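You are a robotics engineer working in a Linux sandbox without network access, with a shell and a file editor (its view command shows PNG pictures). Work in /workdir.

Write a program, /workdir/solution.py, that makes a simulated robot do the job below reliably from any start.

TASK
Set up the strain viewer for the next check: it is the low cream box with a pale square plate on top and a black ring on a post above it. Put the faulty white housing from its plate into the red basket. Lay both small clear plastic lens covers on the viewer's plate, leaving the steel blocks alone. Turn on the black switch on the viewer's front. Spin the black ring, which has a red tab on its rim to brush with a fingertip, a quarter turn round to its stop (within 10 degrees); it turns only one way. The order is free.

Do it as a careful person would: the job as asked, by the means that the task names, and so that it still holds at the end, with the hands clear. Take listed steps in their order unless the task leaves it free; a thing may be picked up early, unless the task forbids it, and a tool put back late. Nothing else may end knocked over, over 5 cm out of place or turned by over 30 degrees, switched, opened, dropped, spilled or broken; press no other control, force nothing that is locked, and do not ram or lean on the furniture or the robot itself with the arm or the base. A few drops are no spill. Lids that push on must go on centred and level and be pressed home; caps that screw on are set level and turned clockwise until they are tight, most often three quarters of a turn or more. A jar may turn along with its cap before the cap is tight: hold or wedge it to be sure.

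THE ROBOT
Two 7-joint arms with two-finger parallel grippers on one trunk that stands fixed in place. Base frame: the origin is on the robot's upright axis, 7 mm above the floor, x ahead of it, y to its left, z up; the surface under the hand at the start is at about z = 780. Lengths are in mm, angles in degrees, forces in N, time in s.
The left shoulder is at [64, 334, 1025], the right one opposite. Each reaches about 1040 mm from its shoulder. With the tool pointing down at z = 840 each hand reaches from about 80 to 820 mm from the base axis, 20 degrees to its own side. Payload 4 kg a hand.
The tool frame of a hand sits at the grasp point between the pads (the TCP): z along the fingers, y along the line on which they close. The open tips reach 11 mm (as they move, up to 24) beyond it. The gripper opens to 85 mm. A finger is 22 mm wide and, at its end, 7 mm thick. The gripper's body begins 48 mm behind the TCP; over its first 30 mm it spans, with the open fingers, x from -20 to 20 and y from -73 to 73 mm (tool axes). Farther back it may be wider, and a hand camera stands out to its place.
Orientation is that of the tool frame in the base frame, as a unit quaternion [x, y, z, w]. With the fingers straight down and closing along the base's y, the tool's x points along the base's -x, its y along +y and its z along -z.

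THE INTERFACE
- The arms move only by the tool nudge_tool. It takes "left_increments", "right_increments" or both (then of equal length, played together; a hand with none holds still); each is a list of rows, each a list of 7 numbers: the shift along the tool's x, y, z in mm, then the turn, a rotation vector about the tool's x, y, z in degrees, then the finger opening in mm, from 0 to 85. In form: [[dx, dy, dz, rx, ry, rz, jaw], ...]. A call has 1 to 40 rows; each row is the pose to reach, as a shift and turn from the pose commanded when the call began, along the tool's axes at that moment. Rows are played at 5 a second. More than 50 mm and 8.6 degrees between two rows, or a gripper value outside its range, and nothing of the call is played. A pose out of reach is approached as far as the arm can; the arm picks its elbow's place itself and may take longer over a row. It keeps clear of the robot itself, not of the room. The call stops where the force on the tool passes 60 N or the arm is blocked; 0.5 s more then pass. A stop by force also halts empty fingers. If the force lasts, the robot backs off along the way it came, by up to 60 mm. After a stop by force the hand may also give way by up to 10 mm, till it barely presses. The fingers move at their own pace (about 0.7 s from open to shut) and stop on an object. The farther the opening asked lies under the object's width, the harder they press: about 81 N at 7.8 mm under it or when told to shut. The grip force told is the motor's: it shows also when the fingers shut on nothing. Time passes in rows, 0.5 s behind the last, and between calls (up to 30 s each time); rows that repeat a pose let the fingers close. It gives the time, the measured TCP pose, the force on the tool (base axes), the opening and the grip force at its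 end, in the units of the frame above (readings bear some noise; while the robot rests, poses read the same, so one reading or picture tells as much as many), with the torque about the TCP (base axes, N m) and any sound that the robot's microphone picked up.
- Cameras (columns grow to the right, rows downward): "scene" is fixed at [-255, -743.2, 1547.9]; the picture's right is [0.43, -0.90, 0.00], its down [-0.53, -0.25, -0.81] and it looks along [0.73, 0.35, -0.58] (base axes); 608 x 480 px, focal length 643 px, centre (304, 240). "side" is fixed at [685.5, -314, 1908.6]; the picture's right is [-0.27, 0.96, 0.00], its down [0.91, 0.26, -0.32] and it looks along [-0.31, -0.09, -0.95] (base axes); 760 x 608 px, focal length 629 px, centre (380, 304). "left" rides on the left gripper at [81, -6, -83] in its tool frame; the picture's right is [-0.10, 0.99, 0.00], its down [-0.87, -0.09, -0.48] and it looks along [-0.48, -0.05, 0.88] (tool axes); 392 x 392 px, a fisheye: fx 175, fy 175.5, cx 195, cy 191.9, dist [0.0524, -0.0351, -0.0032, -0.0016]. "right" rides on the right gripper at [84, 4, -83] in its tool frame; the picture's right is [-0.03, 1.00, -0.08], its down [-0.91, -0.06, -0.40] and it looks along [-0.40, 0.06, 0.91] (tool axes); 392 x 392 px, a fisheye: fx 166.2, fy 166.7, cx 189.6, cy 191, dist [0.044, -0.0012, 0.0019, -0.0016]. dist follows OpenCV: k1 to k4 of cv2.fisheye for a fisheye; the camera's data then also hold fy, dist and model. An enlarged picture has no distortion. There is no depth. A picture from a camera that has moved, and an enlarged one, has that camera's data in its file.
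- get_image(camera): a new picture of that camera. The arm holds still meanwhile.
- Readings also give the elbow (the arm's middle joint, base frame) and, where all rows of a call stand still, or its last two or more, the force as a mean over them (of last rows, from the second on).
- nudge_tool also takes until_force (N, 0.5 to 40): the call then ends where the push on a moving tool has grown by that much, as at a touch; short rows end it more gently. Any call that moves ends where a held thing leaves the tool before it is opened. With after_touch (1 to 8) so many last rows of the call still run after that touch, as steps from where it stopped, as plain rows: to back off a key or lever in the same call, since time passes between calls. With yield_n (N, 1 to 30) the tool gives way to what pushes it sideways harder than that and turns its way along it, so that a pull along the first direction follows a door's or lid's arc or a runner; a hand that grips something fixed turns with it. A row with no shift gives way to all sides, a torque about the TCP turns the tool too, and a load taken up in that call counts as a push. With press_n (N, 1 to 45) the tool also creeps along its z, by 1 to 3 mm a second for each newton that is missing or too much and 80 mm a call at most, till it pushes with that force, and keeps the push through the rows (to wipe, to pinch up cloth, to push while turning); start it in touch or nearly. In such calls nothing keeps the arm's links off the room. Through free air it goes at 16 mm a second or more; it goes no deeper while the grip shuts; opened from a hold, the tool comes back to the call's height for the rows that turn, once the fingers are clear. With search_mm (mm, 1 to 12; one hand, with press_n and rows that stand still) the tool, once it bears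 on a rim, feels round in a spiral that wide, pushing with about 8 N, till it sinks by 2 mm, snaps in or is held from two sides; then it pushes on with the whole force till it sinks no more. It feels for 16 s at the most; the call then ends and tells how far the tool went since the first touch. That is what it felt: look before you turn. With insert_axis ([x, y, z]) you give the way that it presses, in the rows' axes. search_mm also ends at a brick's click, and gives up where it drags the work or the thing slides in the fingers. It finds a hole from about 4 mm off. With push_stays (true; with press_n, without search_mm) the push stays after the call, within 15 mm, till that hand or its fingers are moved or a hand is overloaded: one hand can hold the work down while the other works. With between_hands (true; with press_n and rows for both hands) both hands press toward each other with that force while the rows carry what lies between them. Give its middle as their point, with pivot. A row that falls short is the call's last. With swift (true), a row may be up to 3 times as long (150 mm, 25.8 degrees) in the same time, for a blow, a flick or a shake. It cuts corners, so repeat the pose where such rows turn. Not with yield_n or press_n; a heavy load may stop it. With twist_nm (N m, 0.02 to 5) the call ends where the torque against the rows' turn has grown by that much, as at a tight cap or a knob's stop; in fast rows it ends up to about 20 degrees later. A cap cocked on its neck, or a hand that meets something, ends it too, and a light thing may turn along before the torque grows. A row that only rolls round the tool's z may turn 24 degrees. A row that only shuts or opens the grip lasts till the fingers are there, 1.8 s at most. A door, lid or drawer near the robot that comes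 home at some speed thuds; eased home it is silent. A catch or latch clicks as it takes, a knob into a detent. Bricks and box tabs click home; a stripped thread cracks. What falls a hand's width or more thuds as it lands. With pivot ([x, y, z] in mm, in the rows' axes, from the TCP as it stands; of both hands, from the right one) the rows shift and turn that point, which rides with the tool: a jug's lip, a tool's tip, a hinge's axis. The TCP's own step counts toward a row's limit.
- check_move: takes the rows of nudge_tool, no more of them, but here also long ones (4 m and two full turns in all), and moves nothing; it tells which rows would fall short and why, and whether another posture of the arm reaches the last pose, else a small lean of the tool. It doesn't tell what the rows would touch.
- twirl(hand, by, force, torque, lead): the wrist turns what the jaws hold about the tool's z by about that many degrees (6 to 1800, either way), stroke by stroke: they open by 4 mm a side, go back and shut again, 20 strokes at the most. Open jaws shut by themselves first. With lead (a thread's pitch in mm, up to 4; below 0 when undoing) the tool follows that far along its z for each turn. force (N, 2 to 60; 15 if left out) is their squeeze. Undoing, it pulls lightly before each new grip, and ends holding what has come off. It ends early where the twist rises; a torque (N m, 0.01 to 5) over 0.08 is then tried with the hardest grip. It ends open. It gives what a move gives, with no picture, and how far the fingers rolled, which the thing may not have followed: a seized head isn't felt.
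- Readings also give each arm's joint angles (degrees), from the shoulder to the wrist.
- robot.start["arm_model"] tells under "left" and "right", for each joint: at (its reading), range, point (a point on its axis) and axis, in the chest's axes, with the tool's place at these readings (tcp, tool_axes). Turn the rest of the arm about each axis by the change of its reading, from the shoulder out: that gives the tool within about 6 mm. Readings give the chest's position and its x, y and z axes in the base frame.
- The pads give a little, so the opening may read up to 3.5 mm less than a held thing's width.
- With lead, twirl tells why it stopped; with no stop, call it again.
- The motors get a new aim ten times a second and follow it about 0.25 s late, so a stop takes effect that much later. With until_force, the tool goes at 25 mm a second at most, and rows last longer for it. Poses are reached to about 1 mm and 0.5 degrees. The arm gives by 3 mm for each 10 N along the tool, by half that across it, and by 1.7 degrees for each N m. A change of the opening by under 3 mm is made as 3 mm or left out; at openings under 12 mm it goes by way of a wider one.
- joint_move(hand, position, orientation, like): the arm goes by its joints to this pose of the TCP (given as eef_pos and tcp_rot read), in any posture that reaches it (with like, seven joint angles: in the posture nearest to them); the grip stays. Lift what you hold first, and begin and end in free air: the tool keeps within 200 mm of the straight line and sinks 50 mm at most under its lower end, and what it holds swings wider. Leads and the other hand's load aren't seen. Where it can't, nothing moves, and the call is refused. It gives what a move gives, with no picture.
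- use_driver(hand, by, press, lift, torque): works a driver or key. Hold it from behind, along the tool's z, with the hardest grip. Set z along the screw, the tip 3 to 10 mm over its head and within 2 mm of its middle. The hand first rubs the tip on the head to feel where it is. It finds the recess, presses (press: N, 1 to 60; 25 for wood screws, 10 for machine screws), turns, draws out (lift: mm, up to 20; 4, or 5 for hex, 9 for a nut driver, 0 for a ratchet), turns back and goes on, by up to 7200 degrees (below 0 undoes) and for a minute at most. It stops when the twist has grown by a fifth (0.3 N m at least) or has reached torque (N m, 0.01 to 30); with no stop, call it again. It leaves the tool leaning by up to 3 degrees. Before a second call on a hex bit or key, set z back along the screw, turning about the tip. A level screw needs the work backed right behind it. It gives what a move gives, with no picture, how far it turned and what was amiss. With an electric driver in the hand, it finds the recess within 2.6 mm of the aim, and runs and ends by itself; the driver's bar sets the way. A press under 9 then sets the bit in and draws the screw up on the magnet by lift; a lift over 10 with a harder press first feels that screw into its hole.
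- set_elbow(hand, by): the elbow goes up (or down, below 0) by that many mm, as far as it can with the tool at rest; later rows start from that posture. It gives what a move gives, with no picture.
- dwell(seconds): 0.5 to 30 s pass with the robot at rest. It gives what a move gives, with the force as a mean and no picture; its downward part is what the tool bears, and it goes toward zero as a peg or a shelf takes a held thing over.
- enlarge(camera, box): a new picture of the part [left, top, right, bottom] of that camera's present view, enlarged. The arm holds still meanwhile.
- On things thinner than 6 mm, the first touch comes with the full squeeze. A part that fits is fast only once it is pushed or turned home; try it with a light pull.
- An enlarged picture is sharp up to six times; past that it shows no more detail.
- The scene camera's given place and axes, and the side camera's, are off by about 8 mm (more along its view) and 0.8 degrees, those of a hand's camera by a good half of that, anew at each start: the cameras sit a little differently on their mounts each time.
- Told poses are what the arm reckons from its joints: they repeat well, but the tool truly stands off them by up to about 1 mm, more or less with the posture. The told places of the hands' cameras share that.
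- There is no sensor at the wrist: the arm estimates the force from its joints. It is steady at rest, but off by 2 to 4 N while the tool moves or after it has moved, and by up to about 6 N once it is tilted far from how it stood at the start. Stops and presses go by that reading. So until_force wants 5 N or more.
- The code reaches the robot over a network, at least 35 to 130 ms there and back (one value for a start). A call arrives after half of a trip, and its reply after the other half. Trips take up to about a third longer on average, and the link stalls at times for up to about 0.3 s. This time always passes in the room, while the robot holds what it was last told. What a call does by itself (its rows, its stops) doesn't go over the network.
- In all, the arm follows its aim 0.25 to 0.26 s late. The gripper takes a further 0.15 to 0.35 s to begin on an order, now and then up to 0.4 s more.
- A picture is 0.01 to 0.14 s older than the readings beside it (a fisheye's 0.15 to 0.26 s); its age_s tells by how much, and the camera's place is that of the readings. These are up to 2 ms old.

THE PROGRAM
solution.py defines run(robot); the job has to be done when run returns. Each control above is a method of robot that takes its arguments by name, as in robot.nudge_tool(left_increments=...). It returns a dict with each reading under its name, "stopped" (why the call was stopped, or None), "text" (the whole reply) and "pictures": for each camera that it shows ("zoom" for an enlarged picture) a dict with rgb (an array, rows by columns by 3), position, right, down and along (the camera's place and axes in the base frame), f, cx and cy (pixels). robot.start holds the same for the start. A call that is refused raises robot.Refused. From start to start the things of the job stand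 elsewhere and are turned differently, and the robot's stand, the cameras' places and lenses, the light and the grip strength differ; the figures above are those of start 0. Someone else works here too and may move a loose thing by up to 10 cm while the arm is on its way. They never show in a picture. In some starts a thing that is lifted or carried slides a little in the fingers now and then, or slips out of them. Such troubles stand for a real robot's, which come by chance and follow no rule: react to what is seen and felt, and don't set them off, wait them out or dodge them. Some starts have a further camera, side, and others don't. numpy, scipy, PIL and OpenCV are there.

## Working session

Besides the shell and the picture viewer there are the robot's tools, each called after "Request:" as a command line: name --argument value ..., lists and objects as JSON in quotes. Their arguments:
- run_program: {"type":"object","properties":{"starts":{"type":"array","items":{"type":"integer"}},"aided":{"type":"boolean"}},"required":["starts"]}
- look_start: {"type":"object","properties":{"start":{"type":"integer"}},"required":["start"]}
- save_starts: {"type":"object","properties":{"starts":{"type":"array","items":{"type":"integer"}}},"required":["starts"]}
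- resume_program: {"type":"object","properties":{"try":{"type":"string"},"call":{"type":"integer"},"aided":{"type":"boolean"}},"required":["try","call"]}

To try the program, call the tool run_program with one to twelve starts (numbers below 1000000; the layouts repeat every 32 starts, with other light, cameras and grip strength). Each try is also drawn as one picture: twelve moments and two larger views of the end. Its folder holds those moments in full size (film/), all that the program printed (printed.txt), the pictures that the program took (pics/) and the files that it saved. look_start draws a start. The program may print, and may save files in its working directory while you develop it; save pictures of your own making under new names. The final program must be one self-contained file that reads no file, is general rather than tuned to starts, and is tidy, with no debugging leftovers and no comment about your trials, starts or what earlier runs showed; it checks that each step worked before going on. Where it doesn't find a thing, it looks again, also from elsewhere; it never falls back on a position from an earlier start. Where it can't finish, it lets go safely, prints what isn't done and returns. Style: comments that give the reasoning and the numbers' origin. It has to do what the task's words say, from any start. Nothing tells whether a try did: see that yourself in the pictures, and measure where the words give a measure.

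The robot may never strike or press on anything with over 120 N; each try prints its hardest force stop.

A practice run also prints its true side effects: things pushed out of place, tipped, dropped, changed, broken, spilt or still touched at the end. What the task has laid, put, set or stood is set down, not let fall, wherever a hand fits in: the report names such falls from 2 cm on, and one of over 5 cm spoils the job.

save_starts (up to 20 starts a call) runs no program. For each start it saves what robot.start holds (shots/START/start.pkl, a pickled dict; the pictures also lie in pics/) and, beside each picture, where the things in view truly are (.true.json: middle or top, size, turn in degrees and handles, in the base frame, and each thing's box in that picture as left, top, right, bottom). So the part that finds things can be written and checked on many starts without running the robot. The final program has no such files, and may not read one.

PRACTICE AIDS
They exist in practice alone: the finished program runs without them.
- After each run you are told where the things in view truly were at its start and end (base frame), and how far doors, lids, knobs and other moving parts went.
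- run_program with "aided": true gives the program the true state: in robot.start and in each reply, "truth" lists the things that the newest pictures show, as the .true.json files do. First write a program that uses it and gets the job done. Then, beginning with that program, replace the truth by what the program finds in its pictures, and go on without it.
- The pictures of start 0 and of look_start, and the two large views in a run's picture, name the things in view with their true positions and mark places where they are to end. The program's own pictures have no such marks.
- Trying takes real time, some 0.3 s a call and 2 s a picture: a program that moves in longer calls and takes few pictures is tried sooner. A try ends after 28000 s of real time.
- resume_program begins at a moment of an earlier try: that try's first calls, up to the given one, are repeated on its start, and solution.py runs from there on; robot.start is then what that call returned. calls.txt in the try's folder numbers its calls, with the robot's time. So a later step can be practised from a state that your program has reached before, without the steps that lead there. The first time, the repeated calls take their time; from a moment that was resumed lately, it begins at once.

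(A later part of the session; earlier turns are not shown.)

Request:
run_program --starts '[7,25,27,22,33,37,8,9,15,21,29,32]' --aided true

```text
start 7: the program ran to its end; ended at 280 s after 263 calls; force stops 0; side effects: none; picture: runs/013_start7/film.png
truly, at the start (base frame, mm): faulty housing middle [686.0, -536.0, 877.0], turned 136.0 degrees; reject basket middle [594.0, -269.0, 809.0], turned 31.0 degrees; sample lens cover middle [693.0, -747.0, 787.0], turned 114.0 degrees; strain viewer stage top [643.0, -584.0, 868.0], turned -86.0 degrees; dull lens cover middle [826.0, -586.0, 787.0], turned 6.0 degrees; strain viewer switch middle [535.0, -592.0, 829.0], turned to 0.0 degrees (shut 0.0, open 90.0); strain viewer filter ring middle [636.0, -584.0, 1051.0], turned to 0.0 degrees (shut 0.0, open 90.0); thickness gauge plunger middle [587.0, -62.0, 1021.0], slid to -0.0 (shut 0.0, open 43.0); light booth light selector middle [577.0, 252.0, 1209.0], turned to 0.0 degrees (shut 0.0, open 120.0)
truly, at the end (base frame, mm): faulty housing middle [594.0, -269.0, 792.0], turned 150.0 degrees; reject basket middle [594.0, -269.0, 809.0], turned 31.0 degrees; sample lens cover middle [617.0, -614.0, 875.0], turned 139.0 degrees; strain viewer stage top [643.0, -584.0, 868.0], turned -86.0 degrees; dull lens cover middle [615.0, -559.0, 875.0], turned -33.0 degrees; strain viewer switch middle [535.0, -592.0, 829.0], turned to 90.0 degrees (shut 0.0, open 90.0); strain viewer filter ring middle [638.0, -586.0, 1051.0], turned to 90.0 degrees (shut 0.0, open 90.0); light booth light selector middle [577.0, 252.0, 1209.0], turned to 0.0 degrees (shut 0.0, open 120.0); colour record sheet middle [435.0, 385.0, 780.0], its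 own corners [[353.0, 473.0, 780.0], [385.0, 275.0, 780.0], [517.0, 297.0, 780.0], [484.0, 494.0, 780.0]], 100% lying open
truly, parts that move: strain viewer switch turns from 0 (shut) to 90 (open) degrees: 0 at the start, 0 to 90 on the way, 90 at the end; strain viewer filter ring turns from 0 (shut) to 90 (open) degrees: 0 at the start, 0 to 90 on the way, 90 at the end; thickness gauge plunger slides from 0 (shut) to 43 (open) mm: -0 at the start, -0 to -0 on the way, -0 at the end; light booth light selector turns from 0 (shut) to 120 (open) degrees: 0 at the start, 0 to 0 on the way, 0 at the end; test bench third drawer slides from 0 (shut) to 328 (open) mm: 0 at the start, 0 to 0 on the way, 0 at the end
  plan 33.6 housing (7.3, -10, 37, 'dn') 2s
  plan 83.1 lens cover (6.1, 90, 44, 'dn') 4s
  plan 130.6 lens cover None 1s
  plan 130.6 lens cover None 1s
  TRUTH 183.8 dull lens cover [199. 100.  -0.] 10 tilt 0 expected off [-8.  0.  0.]
  plan 183.8 lens cover (11.8, 160, 30, 'dn') 1s
  ! nudge_tool 240.8 None F [-4.3, 7.0, 9.1] w 52.0 dq 0 []
  ! nudge_tool 241.5 None F [-5.7, 10.5, 13.6] w 53.3 dq 0 []
  ! nudge_tool 271.1 None F [-10.4, 4.5, 1.1] w 0.0 dq 0 []
  ! joint_move 279.9 None F [-0.2, -0.6, 2.3] w 85.1 dq 9 []
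The strain viewer is set up.

start 25: the program ran to its end; ended at 417 s after 340 calls; force stops 0; side effects: none; picture: runs/013_start25/film.png
truly, at the start (base frame, mm): faulty housing middle [550.0, -565.0, 884.0], turned 20.0 degrees; reject basket middle [398.0, -294.0, 815.0], turned 103.0 degrees; sample lens cover middle [362.0, -707.0, 794.0], turned -117.0 degrees; strain viewer stage top [497.0, -564.0, 874.0], turned -94.0 degrees; dull lens cover middle [772.0, -448.0, 794.0], turned 17.0 degrees; strain viewer switch middle [389.0, -556.0, 836.0], turned to 0.0 degrees (shut 0.0, open 90.0); strain viewer filter ring middle [490.0, -563.0, 1058.0], turned to 0.0 degrees (shut 0.0, open 90.0); thickness gauge plunger middle [517.0, -36.0, 1028.0], slid to -0.0 (shut 0.0, open 43.0); light booth light selector middle [554.0, 278.0, 1217.0], turned to -0.0 degrees (shut 0.0, open 120.0)
truly, at the end (base frame, mm): faulty housing middle [550.0, -565.0, 884.0], turned 20.0 degrees; reject basket middle [398.0, -294.0, 815.0], turned 103.0 degrees; sample lens cover middle [472.0, -531.0, 882.0], turned 84.0 degrees; strain viewer stage top [497.0, -564.0, 874.0], turned -94.0 degrees; dull lens cover middle [468.0, -590.0, 882.0], turned 102.0 degrees; strain viewer switch middle [389.0, -556.0, 836.0], turned to 90.0 degrees (shut 0.0, open 90.0); strain viewer filter ring middle [492.0, -566.0, 1058.0], turned to 90.0 degrees (shut 0.0, open 90.0); light booth light selector middle [554.0, 278.0, 1217.0], turned to -0.0 degrees (shut 0.0, open 120.0); colour record sheet middle [432.0, 431.0, 786.0], its own corners [[363.0, 531.0, 786.0], [367.0, 329.0, 786.0], [501.0, 332.0, 786.0], [498.0, 533.0, 786.0]], 100% lying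 open
truly, parts that move: strain viewer switch turns from 0 (shut) to 90 (open) degrees: 0 at the start, 0 to 90 on the way, 90 at the end; strain viewer filter ring turns from 0 (shut) to 90 (open) degrees: 0 at the start, 0 to 90 on the way, 90 at the end; thickness gauge plunger slides from 0 (shut) to 43 (open) mm: -0 at the start, -0 to -0 on the way, -0 at the end; light booth light selector turns from 0 (shut) to 120 (open) degrees: -0 at the start, -0 to -0 on the way, -0 at the end; test bench third drawer slides from 0 (shut) to 330 (open) mm: 0 at the start, 0 to 0 on the way, 0 at the end
  ! joint_move 4.9 None F [2.4, 0.5, 0.2] w 85.2 dq 10 []
  plan 34.1 housing None 1s
  plan 34.1 housing None 1s
  plan 64.2 housing None 1s
  plan 64.2 housing None 1s
  plan 89.7 housing None 1s
  plan 89.7 housing None 1s
  plan 115.3 housing None 1s
  plan 115.3 housing None 1s
  plan 140.6 housing None 1s
  plan 140.6 housing None 1s
  plan 166.6 housing None 1s
  plan 166.6 housing None 1s
  plan 192.4 housing None 1s
  plan 192.4 housing None 1s
  plan 216.6 housing None 1s
  plan 216.6 housing None 1s
Could not put the faulty housing into the basket: the housing didn't get there in eight tries.
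  plan 246.6 lens cover (8.3, 0, 37, 'dn') 6s
  inhand carried lens cover [ 1.  1. -4.] 0 32.4
  plan 301.5 lens cover (12.5, 110, 44, 'dn') 10s
  refused joint_move 335.7
  ! nudge_tool 375.7 None F [-1.1, 6.7, 6.9] w 51.6 dq 0 []
  ! nudge_tool 376.4 None F [0.3, 10.3, 10.0] w 52.8 dq 0 []
  ! nudge_tool 408.5 None F [-11.7, 3.0, 2.7] w 0.0 dq 0 []
Not done: put the faulty housing into the basket.

start 27: the program ran to its end; ended at 412 s after 350 calls; force stops 0; side effects: none; picture: runs/013_start27/film.png
truly, at the start (base frame, mm): faulty housing middle [693.0, 480.0, 972.0], turned -96.0 degrees; reject basket middle [809.0, 658.0, 897.0], turned 78.0 degrees; sample lens cover middle [509.0, 358.0, 874.0], turned -18.0 degrees; strain viewer stage top [663.0, 418.0, 962.0], turned -139.0 degrees; dull lens cover middle [927.0, 199.0, 874.0], turned -39.0 degrees; strain viewer switch middle [585.0, 507.0, 920.0], turned to 0.0 degrees (shut 0.0, open 90.0); strain viewer filter ring middle [658.0, 424.0, 1163.0], turned to 0.0 degrees (shut 0.0, open 90.0)
truly, at the end (base frame, mm): faulty housing middle [805.0, 655.0, 879.0], turned -162.0 degrees; reject basket middle [809.0, 658.0, 897.0], turned 78.0 degrees; sample lens cover middle [661.0, 375.0, 970.0], turned -34.0 degrees; strain viewer stage top [663.0, 418.0, 962.0], turned -139.0 degrees; dull lens cover middle [621.0, 421.0, 970.0], turned -109.0 degrees; strain viewer switch middle [585.0, 507.0, 920.0], turned to 90.0 degrees (shut 0.0, open 90.0); strain viewer filter ring middle [658.0, 420.0, 1163.0], turned to 90.0 degrees (shut 0.0, open 90.0)
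truly, parts that move: strain viewer switch turns from 0 (shut) to 90 (open) degrees: 0 at the start, 0 to 90 on the way, 90 at the end; strain viewer filter ring turns from 0 (shut) to 90 (open) degrees: 0 at the start, 0 to 90 on the way, 90 at the end; test bench third drawer slides from 0 (shut) to 361 (open) mm: 0 at the start, 0 to 0 on the way, 0 at the end; thickness gauge plunger slides from 0 (shut) to 47 (open) mm: -0 at the start, -0 to -0 on the way, -0 at the end
  plan 40.7 housing None 1s
  plan 40.7 housing (8.8, -10, 57, 'up') 1s
  inhand carried housing [-1.  3. -1.] 2 50.8
  TRUTH 93.9 faulty housing [  47. -213.   -1.] -99 tilt 0 expected off [-0.  3. -1.]
  plan 93.9 housing (7.5, 0, 30, 'up') 3s
  ! joint_move 115.6 stopped (left hand): the held thing left the tool; the commanded pose is now the measured one F [-0.2, 1.1, 0.0] w 46.0 dq 79 []
Trying again: the arm was stopped on its way (stopped (left hand): the held thing left the tool; the commanded pose is now the measured one).
  TRUTH 121.8 faulty housing [  95. -198.   -1.] -111 tilt 0 expected off [-22.  -3.  -1.]
  plan 121.8 housing (7.4, 0, 30, 'up') 5s
Trying again: the fingers missed the housing.
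  TRUTH 145.6 faulty housing [  33. -195.   -1.] -113 tilt 0 expected off [-41.  51.   0.]
  plan 145.6 housing (7.6, 0, 30, 'up') 3s
  ! nudge_tool 164.8 stopped in row 7 (left hand): the held thing left the tool; the commanded pose is now the measured one F [-0.4, 1.0, 0.0] w 46.0 dq 0 []
  inhand lifted housing [  1.   2. -84.] 0 46.0
Trying again: the housing slipped out of the fingers.
  plan 173.4 housing (7.6, 0, 30, 'up') 4s
  inhand carried housing [ -4.  -3. -78.] 12 49.9
  ! nudge_tool 201.6 stopped in row 1 (left hand): the held thing left the tool; the commanded pose is now the measured one F [0.5, 0.0, 0.6] w 46.0 dq 0 []
  plan 217.8 lens cover (7.6, 260, 37, 'dn') 3s
  ! nudge_tool 236.2 stopped in row 10 (left hand): the held thing left the tool; the commanded pose is now the measured one F [-0.2, 1.7, -0.4] w 50.4 dq 0 []
  inhand lifted lens cover [ -4.   6. -58.] 0 50.4
Trying again: the lens cover slipped out of the fingers.
  plan 243.6 lens cover (5.8, 270, 37, 'dn') 7s
  plan 292.5 lens cover (13.3, 250, 44, 'up') 1s
  ! joint_move 305.2 None F [0.1, 1.2, 0.5] w 80.0 dq 8 []
  ! nudge_tool 359.2 None F [6.8, 3.4, -6.6] w 51.5 dq 0 []
  ! nudge_tool 369.3 None F [-0.2, 4.5, 8.8] w 50.8 dq 0 []
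  ! nudge_tool 370.1 None F [0.7, 5.9, 11.4] w 52.0 dq 0 []
  ! nudge_tool 370.9 None F [2.4, 7.8, 14.4] w 52.0 dq 0 []
  ! nudge_tool 371.8 None F [2.5, 8.5, 16.8] w 52.4 dq 0 []
  ! nudge_tool 373.2 None F [5.3, 9.9, 18.8] w 52.9 dq 0 []
The strain viewer is set up.

start 22: the program ran to its end; ended at 288 s after 265 calls; force stops 0; side effects: none; picture: runs/013_start22/film.png
truly, at the start (base frame, mm): faulty housing middle [514.0, -565.0, 990.0], turned 77.0 degrees; reject basket middle [436.0, -256.0, 915.0], turned 176.0 degrees; sample lens cover middle [278.0, -855.0, 890.0], turned 15.0 degrees; strain viewer stage top [437.0, -596.0, 981.0], turned -92.0 degrees; dull lens cover middle [343.0, -415.0, 890.0], turned -56.0 degrees; strain viewer switch middle [315.0, -592.0, 938.0], turned to 0.0 degrees (shut 0.0, open 90.0); strain viewer filter ring middle [429.0, -595.0, 1188.0], turned to 0.0 degrees (shut 0.0, open 90.0); colour record sheet middle [316.0, 517.0, 882.0], its own corners [[233.0, 626.0, 882.0], [247.0, 400.0, 882.0], [398.0, 409.0, 882.0], [384.0, 635.0, 882.0]], 100% lying open; thickness gauge plunger middle [434.0, -3.0, 1154.0], slid to -0.0 (shut 0.0, open 48.0); test bench third drawer middle [346.0, -583.0, 745.0], slid to 0.0 (shut 0.0, open 371.0)
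truly, at the end (base frame, mm): faulty housing middle [490.0, -259.0, 896.0], turned 176.0 degrees; reject basket middle [436.0, -256.0, 915.0], turned 176.0 degrees; sample lens cover middle [405.0, -626.0, 989.0], turned 43.0 degrees; strain viewer stage top [437.0, -596.0, 981.0], turned -92.0 degrees; dull lens cover middle [469.0, -566.0, 989.0], turned -107.0 degrees; strain viewer switch middle [315.0, -592.0, 938.0], turned to 90.0 degrees (shut 0.0, open 90.0); strain viewer filter ring middle [432.0, -598.0, 1188.0], turned to 90.0 degrees (shut 0.0, open 90.0); colour record sheet middle [316.0, 517.0, 882.0], its own corners [[233.0, 626.0, 882.0], [247.0, 400.0, 882.0], [398.0, 409.0, 882.0], [384.0, 635.0, 882.0]], 100% lying open; thickness gauge plunger middle [434.0, -3.0, 1154.0], slid to -0.0 (shut 0.0, open 48.0)
truly, parts that move: strain viewer switch turns from 0 (shut) to 90 (open) degrees: 0 at the start, 0 to 90 on the way, 90 at the end; strain viewer filter ring turns from 0 (shut) to 90 (open) degrees: 0 at the start, 0 to 90 on the way, 90 at the end; thickness gauge plunger slides from 0 (shut) to 48 (open) mm: -0 at the start, -0 to -0 on the way, -0 at the end; test bench third drawer slides from 0 (shut) to 371 (open) mm: 0 at the start, 0 to 0 on the way, 0 at the end
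  plan 26.6 housing (8.2, 0, 30, 'dn') 3s
  plan 73.5 lens cover (5.2, 180, 37, 'dn') 9s
  plan 124.0 lens cover None 6s
  plan 124.0 lens cover (5.1, 180, 5, 'dn') 3s
  plan 173.8 lens cover (6.7, 180, 30, 'dn') 11s
  ! nudge_tool 248.2 None F [-0.2, 9.6, 8.4] w 52.5 dq 0 []
  ! nudge_tool 248.9 None F [-0.8, 11.9, 13.6] w 53.1 dq 0 []
  ! joint_move 255.2 None F [-0.2, 0.5, -1.0] w 85.1 dq 9 []
  ! nudge_tool 280.0 None F [-9.5, 1.5, 1.2] w 0.0 dq 0 []
  ! nudge_tool 280.8 None F [-13.5, 1.9, 1.1] w 0.0 dq 0 []
The strain viewer is set up.

start 33: the program ran to its end; ended at 271 s after 279 calls; force stops 0; side effects: none; picture: runs/013_start33/film.png
truly, at the start (base frame, mm): faulty housing middle [661.0, -592.0, 991.0], turned -99.0 degrees; reject basket middle [485.0, -177.0, 917.0], turned 176.0 degrees; sample lens cover middle [536.0, -799.0, 893.0], turned 21.0 degrees; strain viewer stage top [595.0, -549.0, 983.0], turned -88.0 degrees; dull lens cover middle [533.0, -329.0, 893.0], turned -60.0 degrees; strain viewer switch middle [473.0, -554.0, 940.0], turned to 0.0 degrees (shut 0.0, open 90.0); strain viewer filter ring middle [587.0, -549.0, 1190.0], turned to 0.0 degrees (shut 0.0, open 90.0); colour record sheet middle [397.0, 554.0, 885.0], its own corners [[307.0, 656.0, 884.0], [337.0, 432.0, 884.0], [486.0, 452.0, 884.0], [457.0, 676.0, 884.0]], 100% lying open; thickness gauge plunger middle [551.0, 43.0, 1156.0], slid to -0.0 (shut 0.0, open 49.0)
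truly, at the end (base frame, mm): faulty housing middle [481.0, -166.0, 898.0], turned -84.0 degrees; reject basket middle [485.0, -177.0, 917.0], turned 176.0 degrees; sample lens cover middle [565.0, -582.0, 992.0], turned 47.0 degrees; strain viewer stage top [595.0, -549.0, 983.0], turned -88.0 degrees; dull lens cover middle [563.0, -519.0, 1002.0], turned -163.0 degrees; strain viewer switch middle [473.0, -554.0, 940.0], turned to 90.0 degrees (shut 0.0, open 90.0); strain viewer filter ring middle [590.0, -552.0, 1190.0], turned to 90.0 degrees (shut 0.0, open 90.0); colour record sheet middle [397.0, 554.0, 885.0], its own corners [[307.0, 656.0, 884.0], [337.0, 432.0, 884.0], [486.0, 452.0, 884.0], [457.0, 676.0, 884.0]], 100% lying open; thickness gauge plunger middle [551.0, 43.0, 1156.0], slid to -0.0 (shut 0.0, open 49.0)
truly, parts that move: strain viewer switch turns from 0 (shut) to 90 (open) degrees: 0 at the start, 0 to 90 on the way, 90 at the end; strain viewer filter ring turns from 0 (shut) to 90 (open) degrees: 0 at the start, 0 to 90 on the way, 90 at the end; thickness gauge plunger slides from 0 (shut) to 49 (open) mm: -0 at the start, -0 to -0 on the way, -0 at the end; test bench third drawer slides from 0 (shut) to 371 (open) mm: 0 at the start, 0 to 0 on the way, 0 at the end
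  ! joint_move 11.3 None F [-1.1, -2.1, -3.8] w 85.3 dq 8 []
  plan 22.3 housing (11.6, -20, 44, 'dn') 2s
  ! nudge_tool 38.6 None F [-3.2, -1.7, 13.1] w 51.9 dq 0 []
  inhand lifted housing [1. 8. 0.] 167 51.9
  inhand carried housing [-4.  8. -2.] 168 51.6
  TRUTH 62.6 faulty housing [-93. 359.   3.] -84 tilt 180 expected off [-4. 11. -1.]
  plan 68.3 lens cover (4.9, 180, 44, 'dn') 6s
Trying again: the fingers missed the lens cover.
  TRUTH 94.6 sample lens cover [-108. -258.    0.] 20 tilt 0 expected off [-47. -32.   0.]
  plan 94.6 lens cover (4.9, 180, 44, 'dn') 5s
  plan 138.4 lens cover (8.7, 270, 44, 'dn') 5s
  ! nudge_tool 158.9 stopped in row 9 (right hand): the held thing left the tool; the commanded pose is now the measured one F [2.3, -1.9, -0.8] w 52.8 dq 0 []
  inhand lifted lens cover [ -8.  -0. -74.] 90 52.8
Trying again: the lens cover slipped out of the fingers.
  plan 168.2 lens cover (9.6, 280, 44, 'dn') 4s
  inhand lifted lens cover [ 0.  0. 11.] 90 58.0
  refused joint_move 188.4
  refused joint_move 188.4
  inhand carried lens cover [ 0.  1. 10.] 90 58.0
  ! nudge_tool 231.6 None F [-3.1, 9.1, 7.2] w 51.3 dq 0 []
  ! nudge_tool 232.4 None F [-4.7, 11.2, 10.9] w 51.6 dq 0 []
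  ! nudge_tool 262.3 None F [-11.8, 3.8, -2.9] w 0.0 dq 0 []
The strain viewer is set up.

start 37: the program ran to its end; ended at 251 s after 256 calls; force stops 0; side effects: none; picture: runs/013_start37/film.png
truly, at the start (base frame, mm): faulty housing middle [583.0, -384.0, 869.0], turned -6.0 degrees; reject basket middle [398.0, -159.0, 801.0], turned 9.0 degrees; sample lens cover middle [443.0, -605.0, 780.0], turned 51.0 degrees; strain viewer stage top [529.0, -448.0, 860.0], turned -84.0 degrees; dull lens cover middle [877.0, -226.0, 780.0], turned -66.0 degrees; strain viewer switch middle [422.0, -460.0, 822.0], turned to 0.0 degrees (shut 0.0, open 90.0); strain viewer filter ring middle [522.0, -449.0, 1042.0], turned to 0.0 degrees (shut 0.0, open 90.0); thickness gauge plunger middle [456.0, 69.0, 1012.0], slid to -0.0 (shut 0.0, open 43.0)
truly, at the end (base frame, mm): faulty housing middle [395.0, -140.0, 785.0], turned 97.0 degrees; reject basket middle [398.0, -159.0, 801.0], turned 9.0 degrees; sample lens cover middle [504.0, -479.0, 867.0], turned 66.0 degrees; strain viewer stage top [529.0, -448.0, 860.0], turned -84.0 degrees; dull lens cover middle [554.0, -417.0, 867.0], turned 171.0 degrees; strain viewer switch middle [422.0, -460.0, 822.0], turned to 90.0 degrees (shut 0.0, open 90.0); strain viewer filter ring middle [525.0, -451.0, 1042.0], turned to 90.0 degrees (shut 0.0, open 90.0); colour record sheet middle [291.0, 510.0, 773.0], its own corners [[206.0, 595.0, 772.0], [245.0, 399.0, 772.0], [376.0, 425.0, 772.0], [337.0, 621.0, 772.0]], 100% lying open
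truly, parts that move: strain viewer switch turns from 0 (shut) to 90 (open) degrees: 0 at the start, 0 to 90 on the way, 90 at the end; strain viewer filter ring turns from 0 (shut) to 90 (open) degrees: 0 at the start, 0 to 90 on the way, 90 at the end; thickness gauge plunger slides from 0 (shut) to 43 (open) mm: -0 at the start, -0 to -0 on the way, -0 at the end; test bench third drawer slides from 0 (shut) to 327 (open) mm: 0 at the start, 0 to 0 on the way, 0 at the end
  plan 43.9 housing (11.2, 170, 37, 'dn') 1s
  plan 93.7 lens cover (5.5, 180, 44, 'dn') 5s
  plan 140.4 lens cover (8.1, 270, 44, 'dn') 3s
  refused joint_move 163.2
  ! nudge_tool 201.6 None F [2.5, 6.8, -10.3] w 51.1 dq 0 []
  ! nudge_tool 202.4 None F [2.3, 10.1, -15.4] w 51.5 dq 0 []
  ! nudge_tool 203.2 None F [1.4, 13.2, -15.8] w 51.5 dq 0 []
  ! nudge_tool 204.0 None F [1.3, 11.3, -11.8] w 51.5 dq 0 []
  ! nudge_tool 204.7 None F [-0.1, 13.9, -8.0] w 51.5 dq 0 []
  ! nudge_tool 205.5 None F [-0.5, 12.4, -10.1] w 51.5 dq 0 []
  ! nudge_tool 206.3 None F [-1.8, 14.3, -8.1] w 51.8 dq 0 []
  ! nudge_tool 207.1 None F [-1.7, 12.8, -11.6] w 51.5 dq 0 []
  ! nudge_tool 207.9 None F [0.5, 9.7, -8.9] w 51.1 dq 0 []
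  ! nudge_tool 208.8 None F [-4.7, 12.1, 2.5] w 51.5 dq 0 []
  ! nudge_tool 209.6 None F [-5.0, 12.3, 5.2] w 51.5 dq 0 []
  ! nudge_tool 210.4 None F [-4.7, 12.0, 5.1] w 51.5 dq 0 []
  ! nudge_tool 211.2 None F [-5.7, 14.3, 4.9] w 51.8 dq 0 []
  ! nudge_tool 241.9 None F [-9.5, 1.7, 2.4] w 0.0 dq 0 []
  ! nudge_tool 242.7 None F [-15.0, 2.5, 2.7] w 0.0 dq 0 []
The strain viewer is set up.

start 8: the program ran to its end; ended at 237 s after 247 calls; force stops 0; side effects: none; picture: runs/013_start8/film.png
truly, at the start (base frame, mm): faulty housing middle [444.0, -672.0, 958.0], turned -30.0 degrees; reject basket middle [323.0, -277.0, 883.0], turned -88.0 degrees; sample lens cover middle [278.0, -647.0, 860.0], turned 139.0 degrees; strain viewer stage top [489.0, -603.0, 947.0], turned -91.0 degrees; dull lens cover middle [850.0, -319.0, 860.0], turned -31.0 degrees; strain viewer switch middle [372.0, -602.0, 906.0], turned to 0.0 degrees (shut 0.0, open 90.0); strain viewer filter ring middle [481.0, -603.0, 1146.0], turned to 0.0 degrees (shut 0.0, open 90.0); colour record sheet middle [355.0, 466.0, 852.0], its own corners [[274.0, 569.0, 852.0], [291.0, 352.0, 852.0], [436.0, 363.0, 852.0], [419.0, 580.0, 852.0]], 100% lying open; thickness gauge plunger middle [477.0, -33.0, 1114.0], slid to -0.0 (shut 0.0, open 47.0)
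truly, at the end (base frame, mm): faulty housing middle [323.0, -277.0, 865.0], turned -178.0 degrees; reject basket middle [323.0, -277.0, 883.0], turned -88.0 degrees; sample lens cover middle [458.0, -634.0, 955.0], turned 134.0 degrees; strain viewer stage top [489.0, -603.0, 947.0], turned -91.0 degrees; dull lens cover middle [520.0, -574.0, 955.0], turned -91.0 degrees; strain viewer switch middle [372.0, -602.0, 906.0], turned to 90.0 degrees (shut 0.0, open 90.0); strain viewer filter ring middle [484.0, -606.0, 1146.0], turned to 90.0 degrees (shut 0.0, open 90.0); colour record sheet middle [355.0, 466.0, 852.0], its own corners [[274.0, 569.0, 852.0], [291.0, 352.0, 852.0], [436.0, 363.0, 852.0], [419.0, 580.0, 852.0]], 100% lying open; thickness gauge plunger middle [477.0, -33.0, 1114.0], slid to -0.0 (shut 0.0, open 47.0)
truly, parts that move: strain viewer switch turns from 0 (shut) to 90 (open) degrees: 0 at the start, 0 to 90 on the way, 90 at the end; strain viewer filter ring turns from 0 (shut) to 90 (open) degrees: 0 at the start, 0 to 90 on the way, 90 at the end; thickness gauge plunger slides from 0 (shut) to 47 (open) mm: -0 at the start, -0 to -0 on the way, -0 at the end; test bench third drawer slides from 0 (shut) to 357 (open) mm: 0 at the start, 0 to 0 on the way, 0 at the end
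  plan 27.4 housing (8.2, 180, 30, 'dn') 2s
  plan 76.7 lens cover (5.7, 90, 37, 'dn') 8s
  inhand lifted lens cover [ 0. -1. -4.] 2 54.1
  inhand carried lens cover [ 0. -1. -3.] 3 54.1
  plan 129.4 lens cover (5.6, 180, 44, 'dn') 4s
  ! joint_move 184.8 None F [0.8, 0.3, 0.4] w 50.5 dq 11 []
  ! nudge_tool 196.8 None F [-1.2, 9.9, 9.3] w 51.5 dq 0 []
  ! nudge_tool 228.5 None F [-8.8, 4.0, 0.0] w 0.0 dq 0 []
The strain viewer is set up.

start 9: the program ran to its end; ended at 251 s after 253 calls; force stops 0; side effects: none; picture: runs/013_start9/film.png
truly, at the start (base frame, mm): faulty housing middle [571.0, -580.0, 989.0], turned -110.0 degrees; reject basket middle [449.0, -197.0, 913.0], turned -1.0 degrees; sample lens cover middle [594.0, -769.0, 888.0], turned 62.0 degrees; strain viewer stage top [623.0, -505.0, 978.0], turned -85.0 degrees; dull lens cover middle [889.0, -331.0, 888.0], turned -160.0 degrees; strain viewer switch middle [502.0, -515.0, 936.0], turned to 0.0 degrees (shut 0.0, open 90.0); strain viewer filter ring middle [615.0, -506.0, 1184.0], turned to 0.0 degrees (shut 0.0, open 90.0); thickness gauge plunger middle [557.0, 80.0, 1150.0], slid to -0.0 (shut 0.0, open 48.0); colour record sheet middle [383.0, 581.0, 880.0], its own corners [[291.0, 679.0, 880.0], [329.0, 458.0, 880.0], [476.0, 483.0, 880.0], [438.0, 704.0, 880.0]], 100% lying open
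truly, at the end (base frame, mm): faulty housing middle [449.0, -196.0, 894.0], turned -91.0 degrees; reject basket middle [449.0, -197.0, 913.0], turned -1.0 degrees; sample lens cover middle [595.0, -540.0, 987.0], turned 95.0 degrees; strain viewer stage top [623.0, -505.0, 978.0], turned -85.0 degrees; dull lens cover middle [651.0, -473.0, 987.0], turned 95.0 degrees; strain viewer switch middle [502.0, -515.0, 936.0], turned to 90.0 degrees (shut 0.0, open 90.0); strain viewer filter ring middle [618.0, -508.0, 1184.0], turned to 90.0 degrees (shut 0.0, open 90.0); thickness gauge plunger middle [557.0, 80.0, 1150.0], slid to -0.0 (shut 0.0, open 48.0); colour record sheet middle [383.0, 581.0, 880.0], its own corners [[291.0, 679.0, 880.0], [329.0, 458.0, 880.0], [476.0, 483.0, 880.0], [438.0, 704.0, 880.0]], 100% lying open
truly, parts that move: strain viewer switch turns from 0 (shut) to 90 (open) degrees: 0 at the start, 0 to 90 on the way, 90 at the end; strain viewer filter ring turns from 0 (shut) to 90 (open) degrees: 0 at the start, 0 to 90 on the way, 90 at the end; thickness gauge plunger slides from 0 (shut) to 48 (open) mm: -0 at the start, -0 to -0 on the way, -0 at the end; light booth light selector turns from 0 (shut) to 120 (open) degrees: 0 at the start, 0 to 0 on the way, 0 at the end; test bench third drawer slides from 0 (shut) to 369 (open) mm: 0 at the start, 0 to 0 on the way, 0 at the end
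  plan 31.9 housing (6.7, 0, 20, 'dn') 3s
  plan 85.3 lens cover (5.9, 90, 37, 'dn') 6s
  plan 132.8 lens cover (7.9, 0, 30, 'dn') 3s
  ! nudge_tool 208.9 None F [-0.1, 9.4, 3.5] w 50.8 dq 0 []
  ! nudge_tool 209.7 None F [-1.7, 13.2, 4.8] w 51.2 dq 0 []
  ! nudge_tool 210.4 None F [-2.1, 16.5, 7.4] w 51.6 dq 0 []
  ! nudge_tool 242.8 None F [-10.2, 3.2, -1.7] w 0.0 dq 0 []
  ! nudge_tool 243.6 None F [-18.7, 5.7, -2.5] w 0.0 dq 0 []
The strain viewer is set up.

start 15: the program ran to its end; ended at 280 s after 264 calls; force stops 0; side effects: none; picture: runs/013_start15/film.png
truly, at the start (base frame, mm): faulty housing middle [302.0, -669.0, 997.0], turned 30.0 degrees; reject basket middle [349.0, -941.0, 920.0], turned 10.0 degrees; sample lens cover middle [162.0, -464.0, 896.0], turned 146.0 degrees; strain viewer stage top [278.0, -725.0, 986.0], turned 96.0 degrees; dull lens cover middle [54.0, -879.0, 896.0], turned 33.0 degrees; strain viewer switch middle [399.0, -713.0, 943.0], turned to 0.0 degrees (shut 0.0, open 90.0); strain viewer filter ring middle [286.0, -725.0, 1194.0], turned to 0.0 degrees (shut 0.0, open 90.0)
truly, at the end (base frame, mm): faulty housing middle [301.0, -972.0, 901.0], turned 40.0 degrees; reject basket middle [349.0, -941.0, 920.0], turned 10.0 degrees; sample lens cover middle [307.0, -690.0, 995.0], turned 156.0 degrees; strain viewer stage top [278.0, -725.0, 986.0], turned 96.0 degrees; dull lens cover middle [251.0, -760.0, 995.0], turned 51.0 degrees; strain viewer switch middle [399.0, -713.0, 943.0], turned to 90.0 degrees (shut 0.0, open 90.0); strain viewer filter ring middle [283.0, -722.0, 1194.0], turned to 90.0 degrees (shut 0.0, open 90.0)
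truly, parts that move: strain viewer switch turns from 0 (shut) to 90 (open) degrees: 0 at the start, 0 to 90 on the way, 90 at the end; strain viewer filter ring turns from 0 (shut) to 90 (open) degrees: 0 at the start, 0 to 90 on the way, 90 at the end; test bench third drawer slides from 0 (shut) to 372 (open) mm: 0 at the start, 0 to 0 on the way, 0 at the end; thickness gauge plunger slides from 0 (shut) to 49 (open) mm: -0 at the start, -0 to -0 on the way, -0 at the end
  plan 30.5 housing (8.6, 0, 44, 'dn') 3s
  plan 84.0 lens cover (6.1, 180, 37, 'dn') 4s
Trying again: the fingers missed the lens cover.
  TRUTH 116.9 sample lens cover [  31. -214.    0.] 146 tilt 0 expected off [ 59. -34.   0.]
  plan 116.9 lens cover (6.8, 270, 37, 'dn') 9s
  inhand carried lens cover [ 0.  1. -5.] 3 56.0
  plan 165.3 lens cover (7.8, 180, 30, 'dn') 10s
  ! nudge_tool 233.9 None F [3.4, -13.4, -5.7] w 51.5 dq 0 []
  ! nudge_tool 234.7 None F [1.7, -10.6, 2.0] w 51.2 dq 0 []
  ! nudge_tool 235.8 None F [0.5, -11.2, -2.7] w 51.2 dq 0 []
  ! nudge_tool 236.6 None F [2.1, -9.7, -2.6] w 51.2 dq 0 []
  ! nudge_tool 238.3 None F [1.6, -10.4, 3.5] w 51.2 dq 0 []
  ! nudge_tool 239.1 None F [0.2, -10.8, 6.8] w 51.5 dq 0 []
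  ! nudge_tool 239.9 None F [-0.3, -12.0, 11.6] w 51.5 dq 0 []
  ! nudge_tool 240.6 None F [0.1, -13.3, 14.2] w 52.1 dq 0 []
  ! nudge_tool 241.4 None F [1.7, -15.6, 16.6] w 52.4 dq 0 []
  ! nudge_tool 242.2 None F [1.2, -16.1, 19.9] w 52.9 dq 0 []
  ! nudge_tool 272.6 None F [13.6, -3.2, -0.1] w 0.0 dq 0 []
The strain viewer is set up.

start 21: the program ran to its end; ended at 245 s after 246 calls; force stops 0; side effects: none; picture: runs/013_start21/film.png
truly, at the start (base frame, mm): faulty housing middle [555.0, -493.0, 981.0], turned -136.0 degrees; reject basket middle [425.0, -245.0, 904.0], turned -10.0 degrees; sample lens cover middle [298.0, -772.0, 880.0], turned 54.0 degrees; strain viewer stage top [527.0, -515.0, 970.0], turned -88.0 degrees; dull lens cover middle [819.0, -511.0, 880.0], turned -50.0 degrees; strain viewer switch middle [406.0, -519.0, 927.0], turned to 0.0 degrees (shut 0.0, open 90.0); strain viewer filter ring middle [519.0, -515.0, 1175.0], turned to 0.0 degrees (shut 0.0, open 90.0); thickness gauge plunger middle [493.0, 72.0, 1142.0], slid to -0.0 (shut 0.0, open 48.0); colour record sheet middle [347.0, 581.0, 872.0], its own corners [[260.0, 684.0, 872.0], [286.0, 461.0, 872.0], [434.0, 478.0, 872.0], [409.0, 701.0, 872.0]], 100% lying open
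truly, at the end (base frame, mm): faulty housing middle [425.0, -245.0, 885.0], turned -99.0 degrees; reject basket middle [425.0, -245.0, 904.0], turned -10.0 degrees; sample lens cover middle [497.0, -548.0, 978.0], turned 47.0 degrees; strain viewer stage top [527.0, -515.0, 970.0], turned -88.0 degrees; dull lens cover middle [558.0, -483.0, 978.0], turned -88.0 degrees; strain viewer switch middle [406.0, -519.0, 927.0], turned to 90.0 degrees (shut 0.0, open 90.0); strain viewer filter ring middle [521.0, -518.0, 1175.0], turned to 90.0 degrees (shut 0.0, open 90.0); thickness gauge plunger middle [493.0, 72.0, 1142.0], slid to -0.0 (shut 0.0, open 48.0); colour record sheet middle [347.0, 581.0, 872.0], its own corners [[260.0, 684.0, 872.0], [286.0, 461.0, 872.0], [434.0, 478.0, 872.0], [409.0, 701.0, 872.0]], 100% lying open
truly, parts that move: strain viewer switch turns from 0 (shut) to 90 (open) degrees: 0 at the start, 0 to 90 on the way, 90 at the end; strain viewer filter ring turns from 0 (shut) to 90 (open) degrees: 0 at the start, 0 to 90 on the way, 90 at the end; thickness gauge plunger slides from 0 (shut) to 48 (open) mm: -0 at the start, -0 to -0 on the way, -0 at the end; test bench third drawer slides from 0 (shut) to 368 (open) mm: 0 at the start, 0 to 0 on the way, 0 at the end
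  plan 30.8 housing (9.0, 190, 30, 'dn') 2s
  plan 77.9 lens cover (5.6, 180, 37, 'dn') 9s
  inhand carried lens cover [-1. -0. -3.] 1 36.5
  plan 137.3 lens cover (5.7, 180, 44, 'dn') 3s
  ! nudge_tool 199.5 None F [0.4, 9.1, -3.9] w 50.5 dq 0 []
  ! nudge_tool 204.9 None F [-2.7, 9.9, 2.3] w 50.8 dq 0 []
  ! nudge_tool 205.9 None F [-3.6, 16.5, 4.4] w 51.2 dq 0 []
  ! nudge_tool 206.7 None F [-4.2, 22.3, 8.2] w 51.5 dq 0 []
  ! nudge_tool 236.4 None F [-10.6, 2.4, 0.7] w 0.0 dq 0 []
  ! nudge_tool 237.1 None F [-18.6, 4.0, 0.6] w 0.0 dq 0 []
The strain viewer is set up.

start 29: the program ran to its end; ended at 233 s after 242 calls; force stops 0; side effects: none; picture: runs/013_start29/film.png
truly, at the start (base frame, mm): faulty housing middle [438.0, -633.0, 990.0], turned -25.0 degrees; reject basket middle [400.0, -300.0, 914.0], turned 92.0 degrees; sample lens cover middle [293.0, -780.0, 890.0], turned -142.0 degrees; strain viewer stage top [471.0, -605.0, 980.0], turned -94.0 degrees; dull lens cover middle [677.0, -374.0, 890.0], turned 64.0 degrees; strain viewer switch middle [351.0, -595.0, 937.0], turned to 0.0 degrees (shut 0.0, open 90.0); strain viewer filter ring middle [463.0, -604.0, 1184.0], turned to 0.0 degrees (shut 0.0, open 90.0); colour record sheet middle [406.0, 499.0, 882.0], its own corners [[330.0, 610.0, 882.0], [333.0, 386.0, 882.0], [481.0, 388.0, 882.0], [479.0, 611.0, 882.0]], 100% lying open; thickness gauge plunger middle [497.0, -20.0, 1150.0], slid to -0.0 (shut 0.0, open 48.0); duster middle [732.0, -233.0, 882.0], its own corners [[826.0, -145.0, 883.0], [649.0, -138.0, 883.0], [640.0, -316.0, 883.0], [818.0, -323.0, 883.0]], 100% lying open
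truly, at the end (base frame, mm): faulty housing middle [399.0, -300.0, 896.0], turned -179.0 degrees; reject basket middle [400.0, -300.0, 914.0], turned 92.0 degrees; sample lens cover middle [439.0, -634.0, 988.0], turned -139.0 degrees; strain viewer stage top [471.0, -605.0, 980.0], turned -94.0 degrees; dull lens cover middle [502.0, -579.0, 988.0], turned -4.0 degrees; strain viewer switch middle [351.0, -595.0, 937.0], turned to 90.0 degrees (shut 0.0, open 90.0); strain viewer filter ring middle [465.0, -607.0, 1184.0], turned to 90.0 degrees (shut 0.0, open 90.0); colour record sheet middle [406.0, 499.0, 882.0], its own corners [[330.0, 610.0, 882.0], [333.0, 386.0, 882.0], [481.0, 388.0, 882.0], [479.0, 611.0, 882.0]], 100% lying open; thickness gauge plunger middle [497.0, -20.0, 1150.0], slid to -0.0 (shut 0.0, open 48.0)
truly, parts that move: strain viewer switch turns from 0 (shut) to 90 (open) degrees: 0 at the start, 0 to 90 on the way, 90 at the end; strain viewer filter ring turns from 0 (shut) to 90 (open) degrees: 0 at the start, 0 to 90 on the way, 90 at the end; thickness gauge plunger slides from 0 (shut) to 48 (open) mm: -0 at the start, -0 to -0 on the way, -0 at the end; test bench third drawer slides from 0 (shut) to 366 (open) mm: 0 at the start, 0 to 0 on the way, 0 at the end
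  plan 28.6 housing (8.9, 180, 30, 'dn') 2s
  plan 79.6 lens cover (5.2, 0, 37, 'dn') 7s
  plan 129.4 lens cover (6.4, 90, 37, 'dn') 10s
  ! nudge_tool 196.5 None F [-2.4, 9.3, 7.7] w 50.8 dq 0 []
  ! nudge_tool 197.4 None F [-0.3, 16.4, 7.9] w 51.1 dq 0 []
The strain viewer is set up.

start 32: the program ran to its end; ended at 281 s after 267 calls; force stops 0; side effects: none; picture: runs/013_start32/film.png
truly, at the start (base frame, mm): faulty housing middle [436.0, -486.0, 878.0], turned 85.0 degrees; reject basket middle [495.0, -230.0, 809.0], turned 141.0 degrees; sample lens cover middle [592.0, -719.0, 788.0], turned -80.0 degrees; strain viewer stage top [497.0, -538.0, 868.0], turned -93.0 degrees; dull lens cover middle [719.0, -381.0, 788.0], turned 10.0 degrees; strain viewer switch middle [389.0, -533.0, 830.0], turned to 0.0 degrees (shut 0.0, open 90.0); strain viewer filter ring middle [490.0, -538.0, 1052.0], turned to 0.0 degrees (shut 0.0, open 90.0); thickness gauge plunger middle [508.0, -11.0, 1022.0], slid to -0.0 (shut 0.0, open 43.0)
truly, at the end (base frame, mm): faulty housing middle [494.0, -230.0, 792.0], turned 141.0 degrees; reject basket middle [495.0, -230.0, 809.0], turned 141.0 degrees; sample lens cover middle [468.0, -564.0, 876.0], turned -48.0 degrees; strain viewer stage top [497.0, -538.0, 868.0], turned -93.0 degrees; dull lens cover middle [526.0, -511.0, 876.0], turned -18.0 degrees; strain viewer switch middle [389.0, -533.0, 830.0], turned to 90.0 degrees (shut 0.0, open 90.0); strain viewer filter ring middle [492.0, -540.0, 1052.0], turned to 90.0 degrees (shut 0.0, open 90.0); colour record sheet middle [415.0, 455.0, 780.0], its own corners [[344.0, 554.0, 780.0], [351.0, 352.0, 780.0], [485.0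, 357.0, 780.0], [478.0, 558.0, 780.0]], 100% lying open
truly, parts that move: strain viewer switch turns from 0 (shut) to 90 (open) degrees: 0 at the start, 0 to 90 on the way, 90 at the end; strain viewer filter ring turns from 0 (shut) to 90 (open) degrees: 0 at the start, 0 to 90 on the way, 90 at the end; thickness gauge plunger slides from 0 (shut) to 43 (open) mm: -0 at the start, -0 to -0 on the way, -0 at the end; test bench third drawer slides from 0 (shut) to 330 (open) mm: 0 at the start, 0 to 0 on the way, 0 at the end
  ! joint_move 4.6 None F [-0.4, -0.3, -0.2] w 85.2 dq 12 []
  plan 28.9 housing (7.4, 0, 37, 'dn') 3s
Trying again: the fingers missed the housing.
  TRUTH 61.3 faulty housing [-18.  -4.  92.] 82 tilt 0 expected off [ 44. -55.   0.]
  plan 61.3 housing (8.2, 180, 37, 'dn') 3s
  plan 114.9 lens cover (6.3, 270, 44, 'dn') 8s
  plan 167.1 lens cover (6.1, 90, 37, 'dn') 11s
  ! nudge_tool 237.0 None F [-5.9, 9.3, 10.2] w 50.4 dq 0 []
  ! nudge_tool 237.8 None F [-6.4, 11.6, 14.7] w 50.7 dq 0 []
  ! nudge_tool 273.4 None F [-13.1, 1.2, 3.0] w 0.0 dq 0 []
The strain viewer is set up.
```

```bash
cd /workdir/runs/013_start25; grep -v enlarge calls.txt | sed -n 1,22p | cut -c1-260; ls film | head -20
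```

```text
1 3.5 s joint_move
2 4.9 s joint_move
3 7.0 s joint_move
45 14.0 s joint_move
72 21.1 s joint_move
73 24.3 s joint_move
99 29.7 s joint_move
100 34.1 s joint_move
106 43.1 s nudge_tool
107 46.0 s joint_move
108 48.7 s joint_move
109 50.3 s joint_move
113 56.1 s nudge_tool
114 57.9 s nudge_tool
115 60.7 s nudge_tool
116 62.8 s joint_move
117 64.2 s joint_move
123 72.8 s nudge_tool
124 74.3 s joint_move
125 75.8 s joint_move
129 81.6 s nudge_tool
130 83.5 s nudge_tool
00_0s.png
01_21s.png
02_49s.png
03_73s.png
04_107s.png
05_133s.png
06_167s.png
07_200s.png
08_256s.png
09_302s.png
10_373s.png
11_417s.png
```

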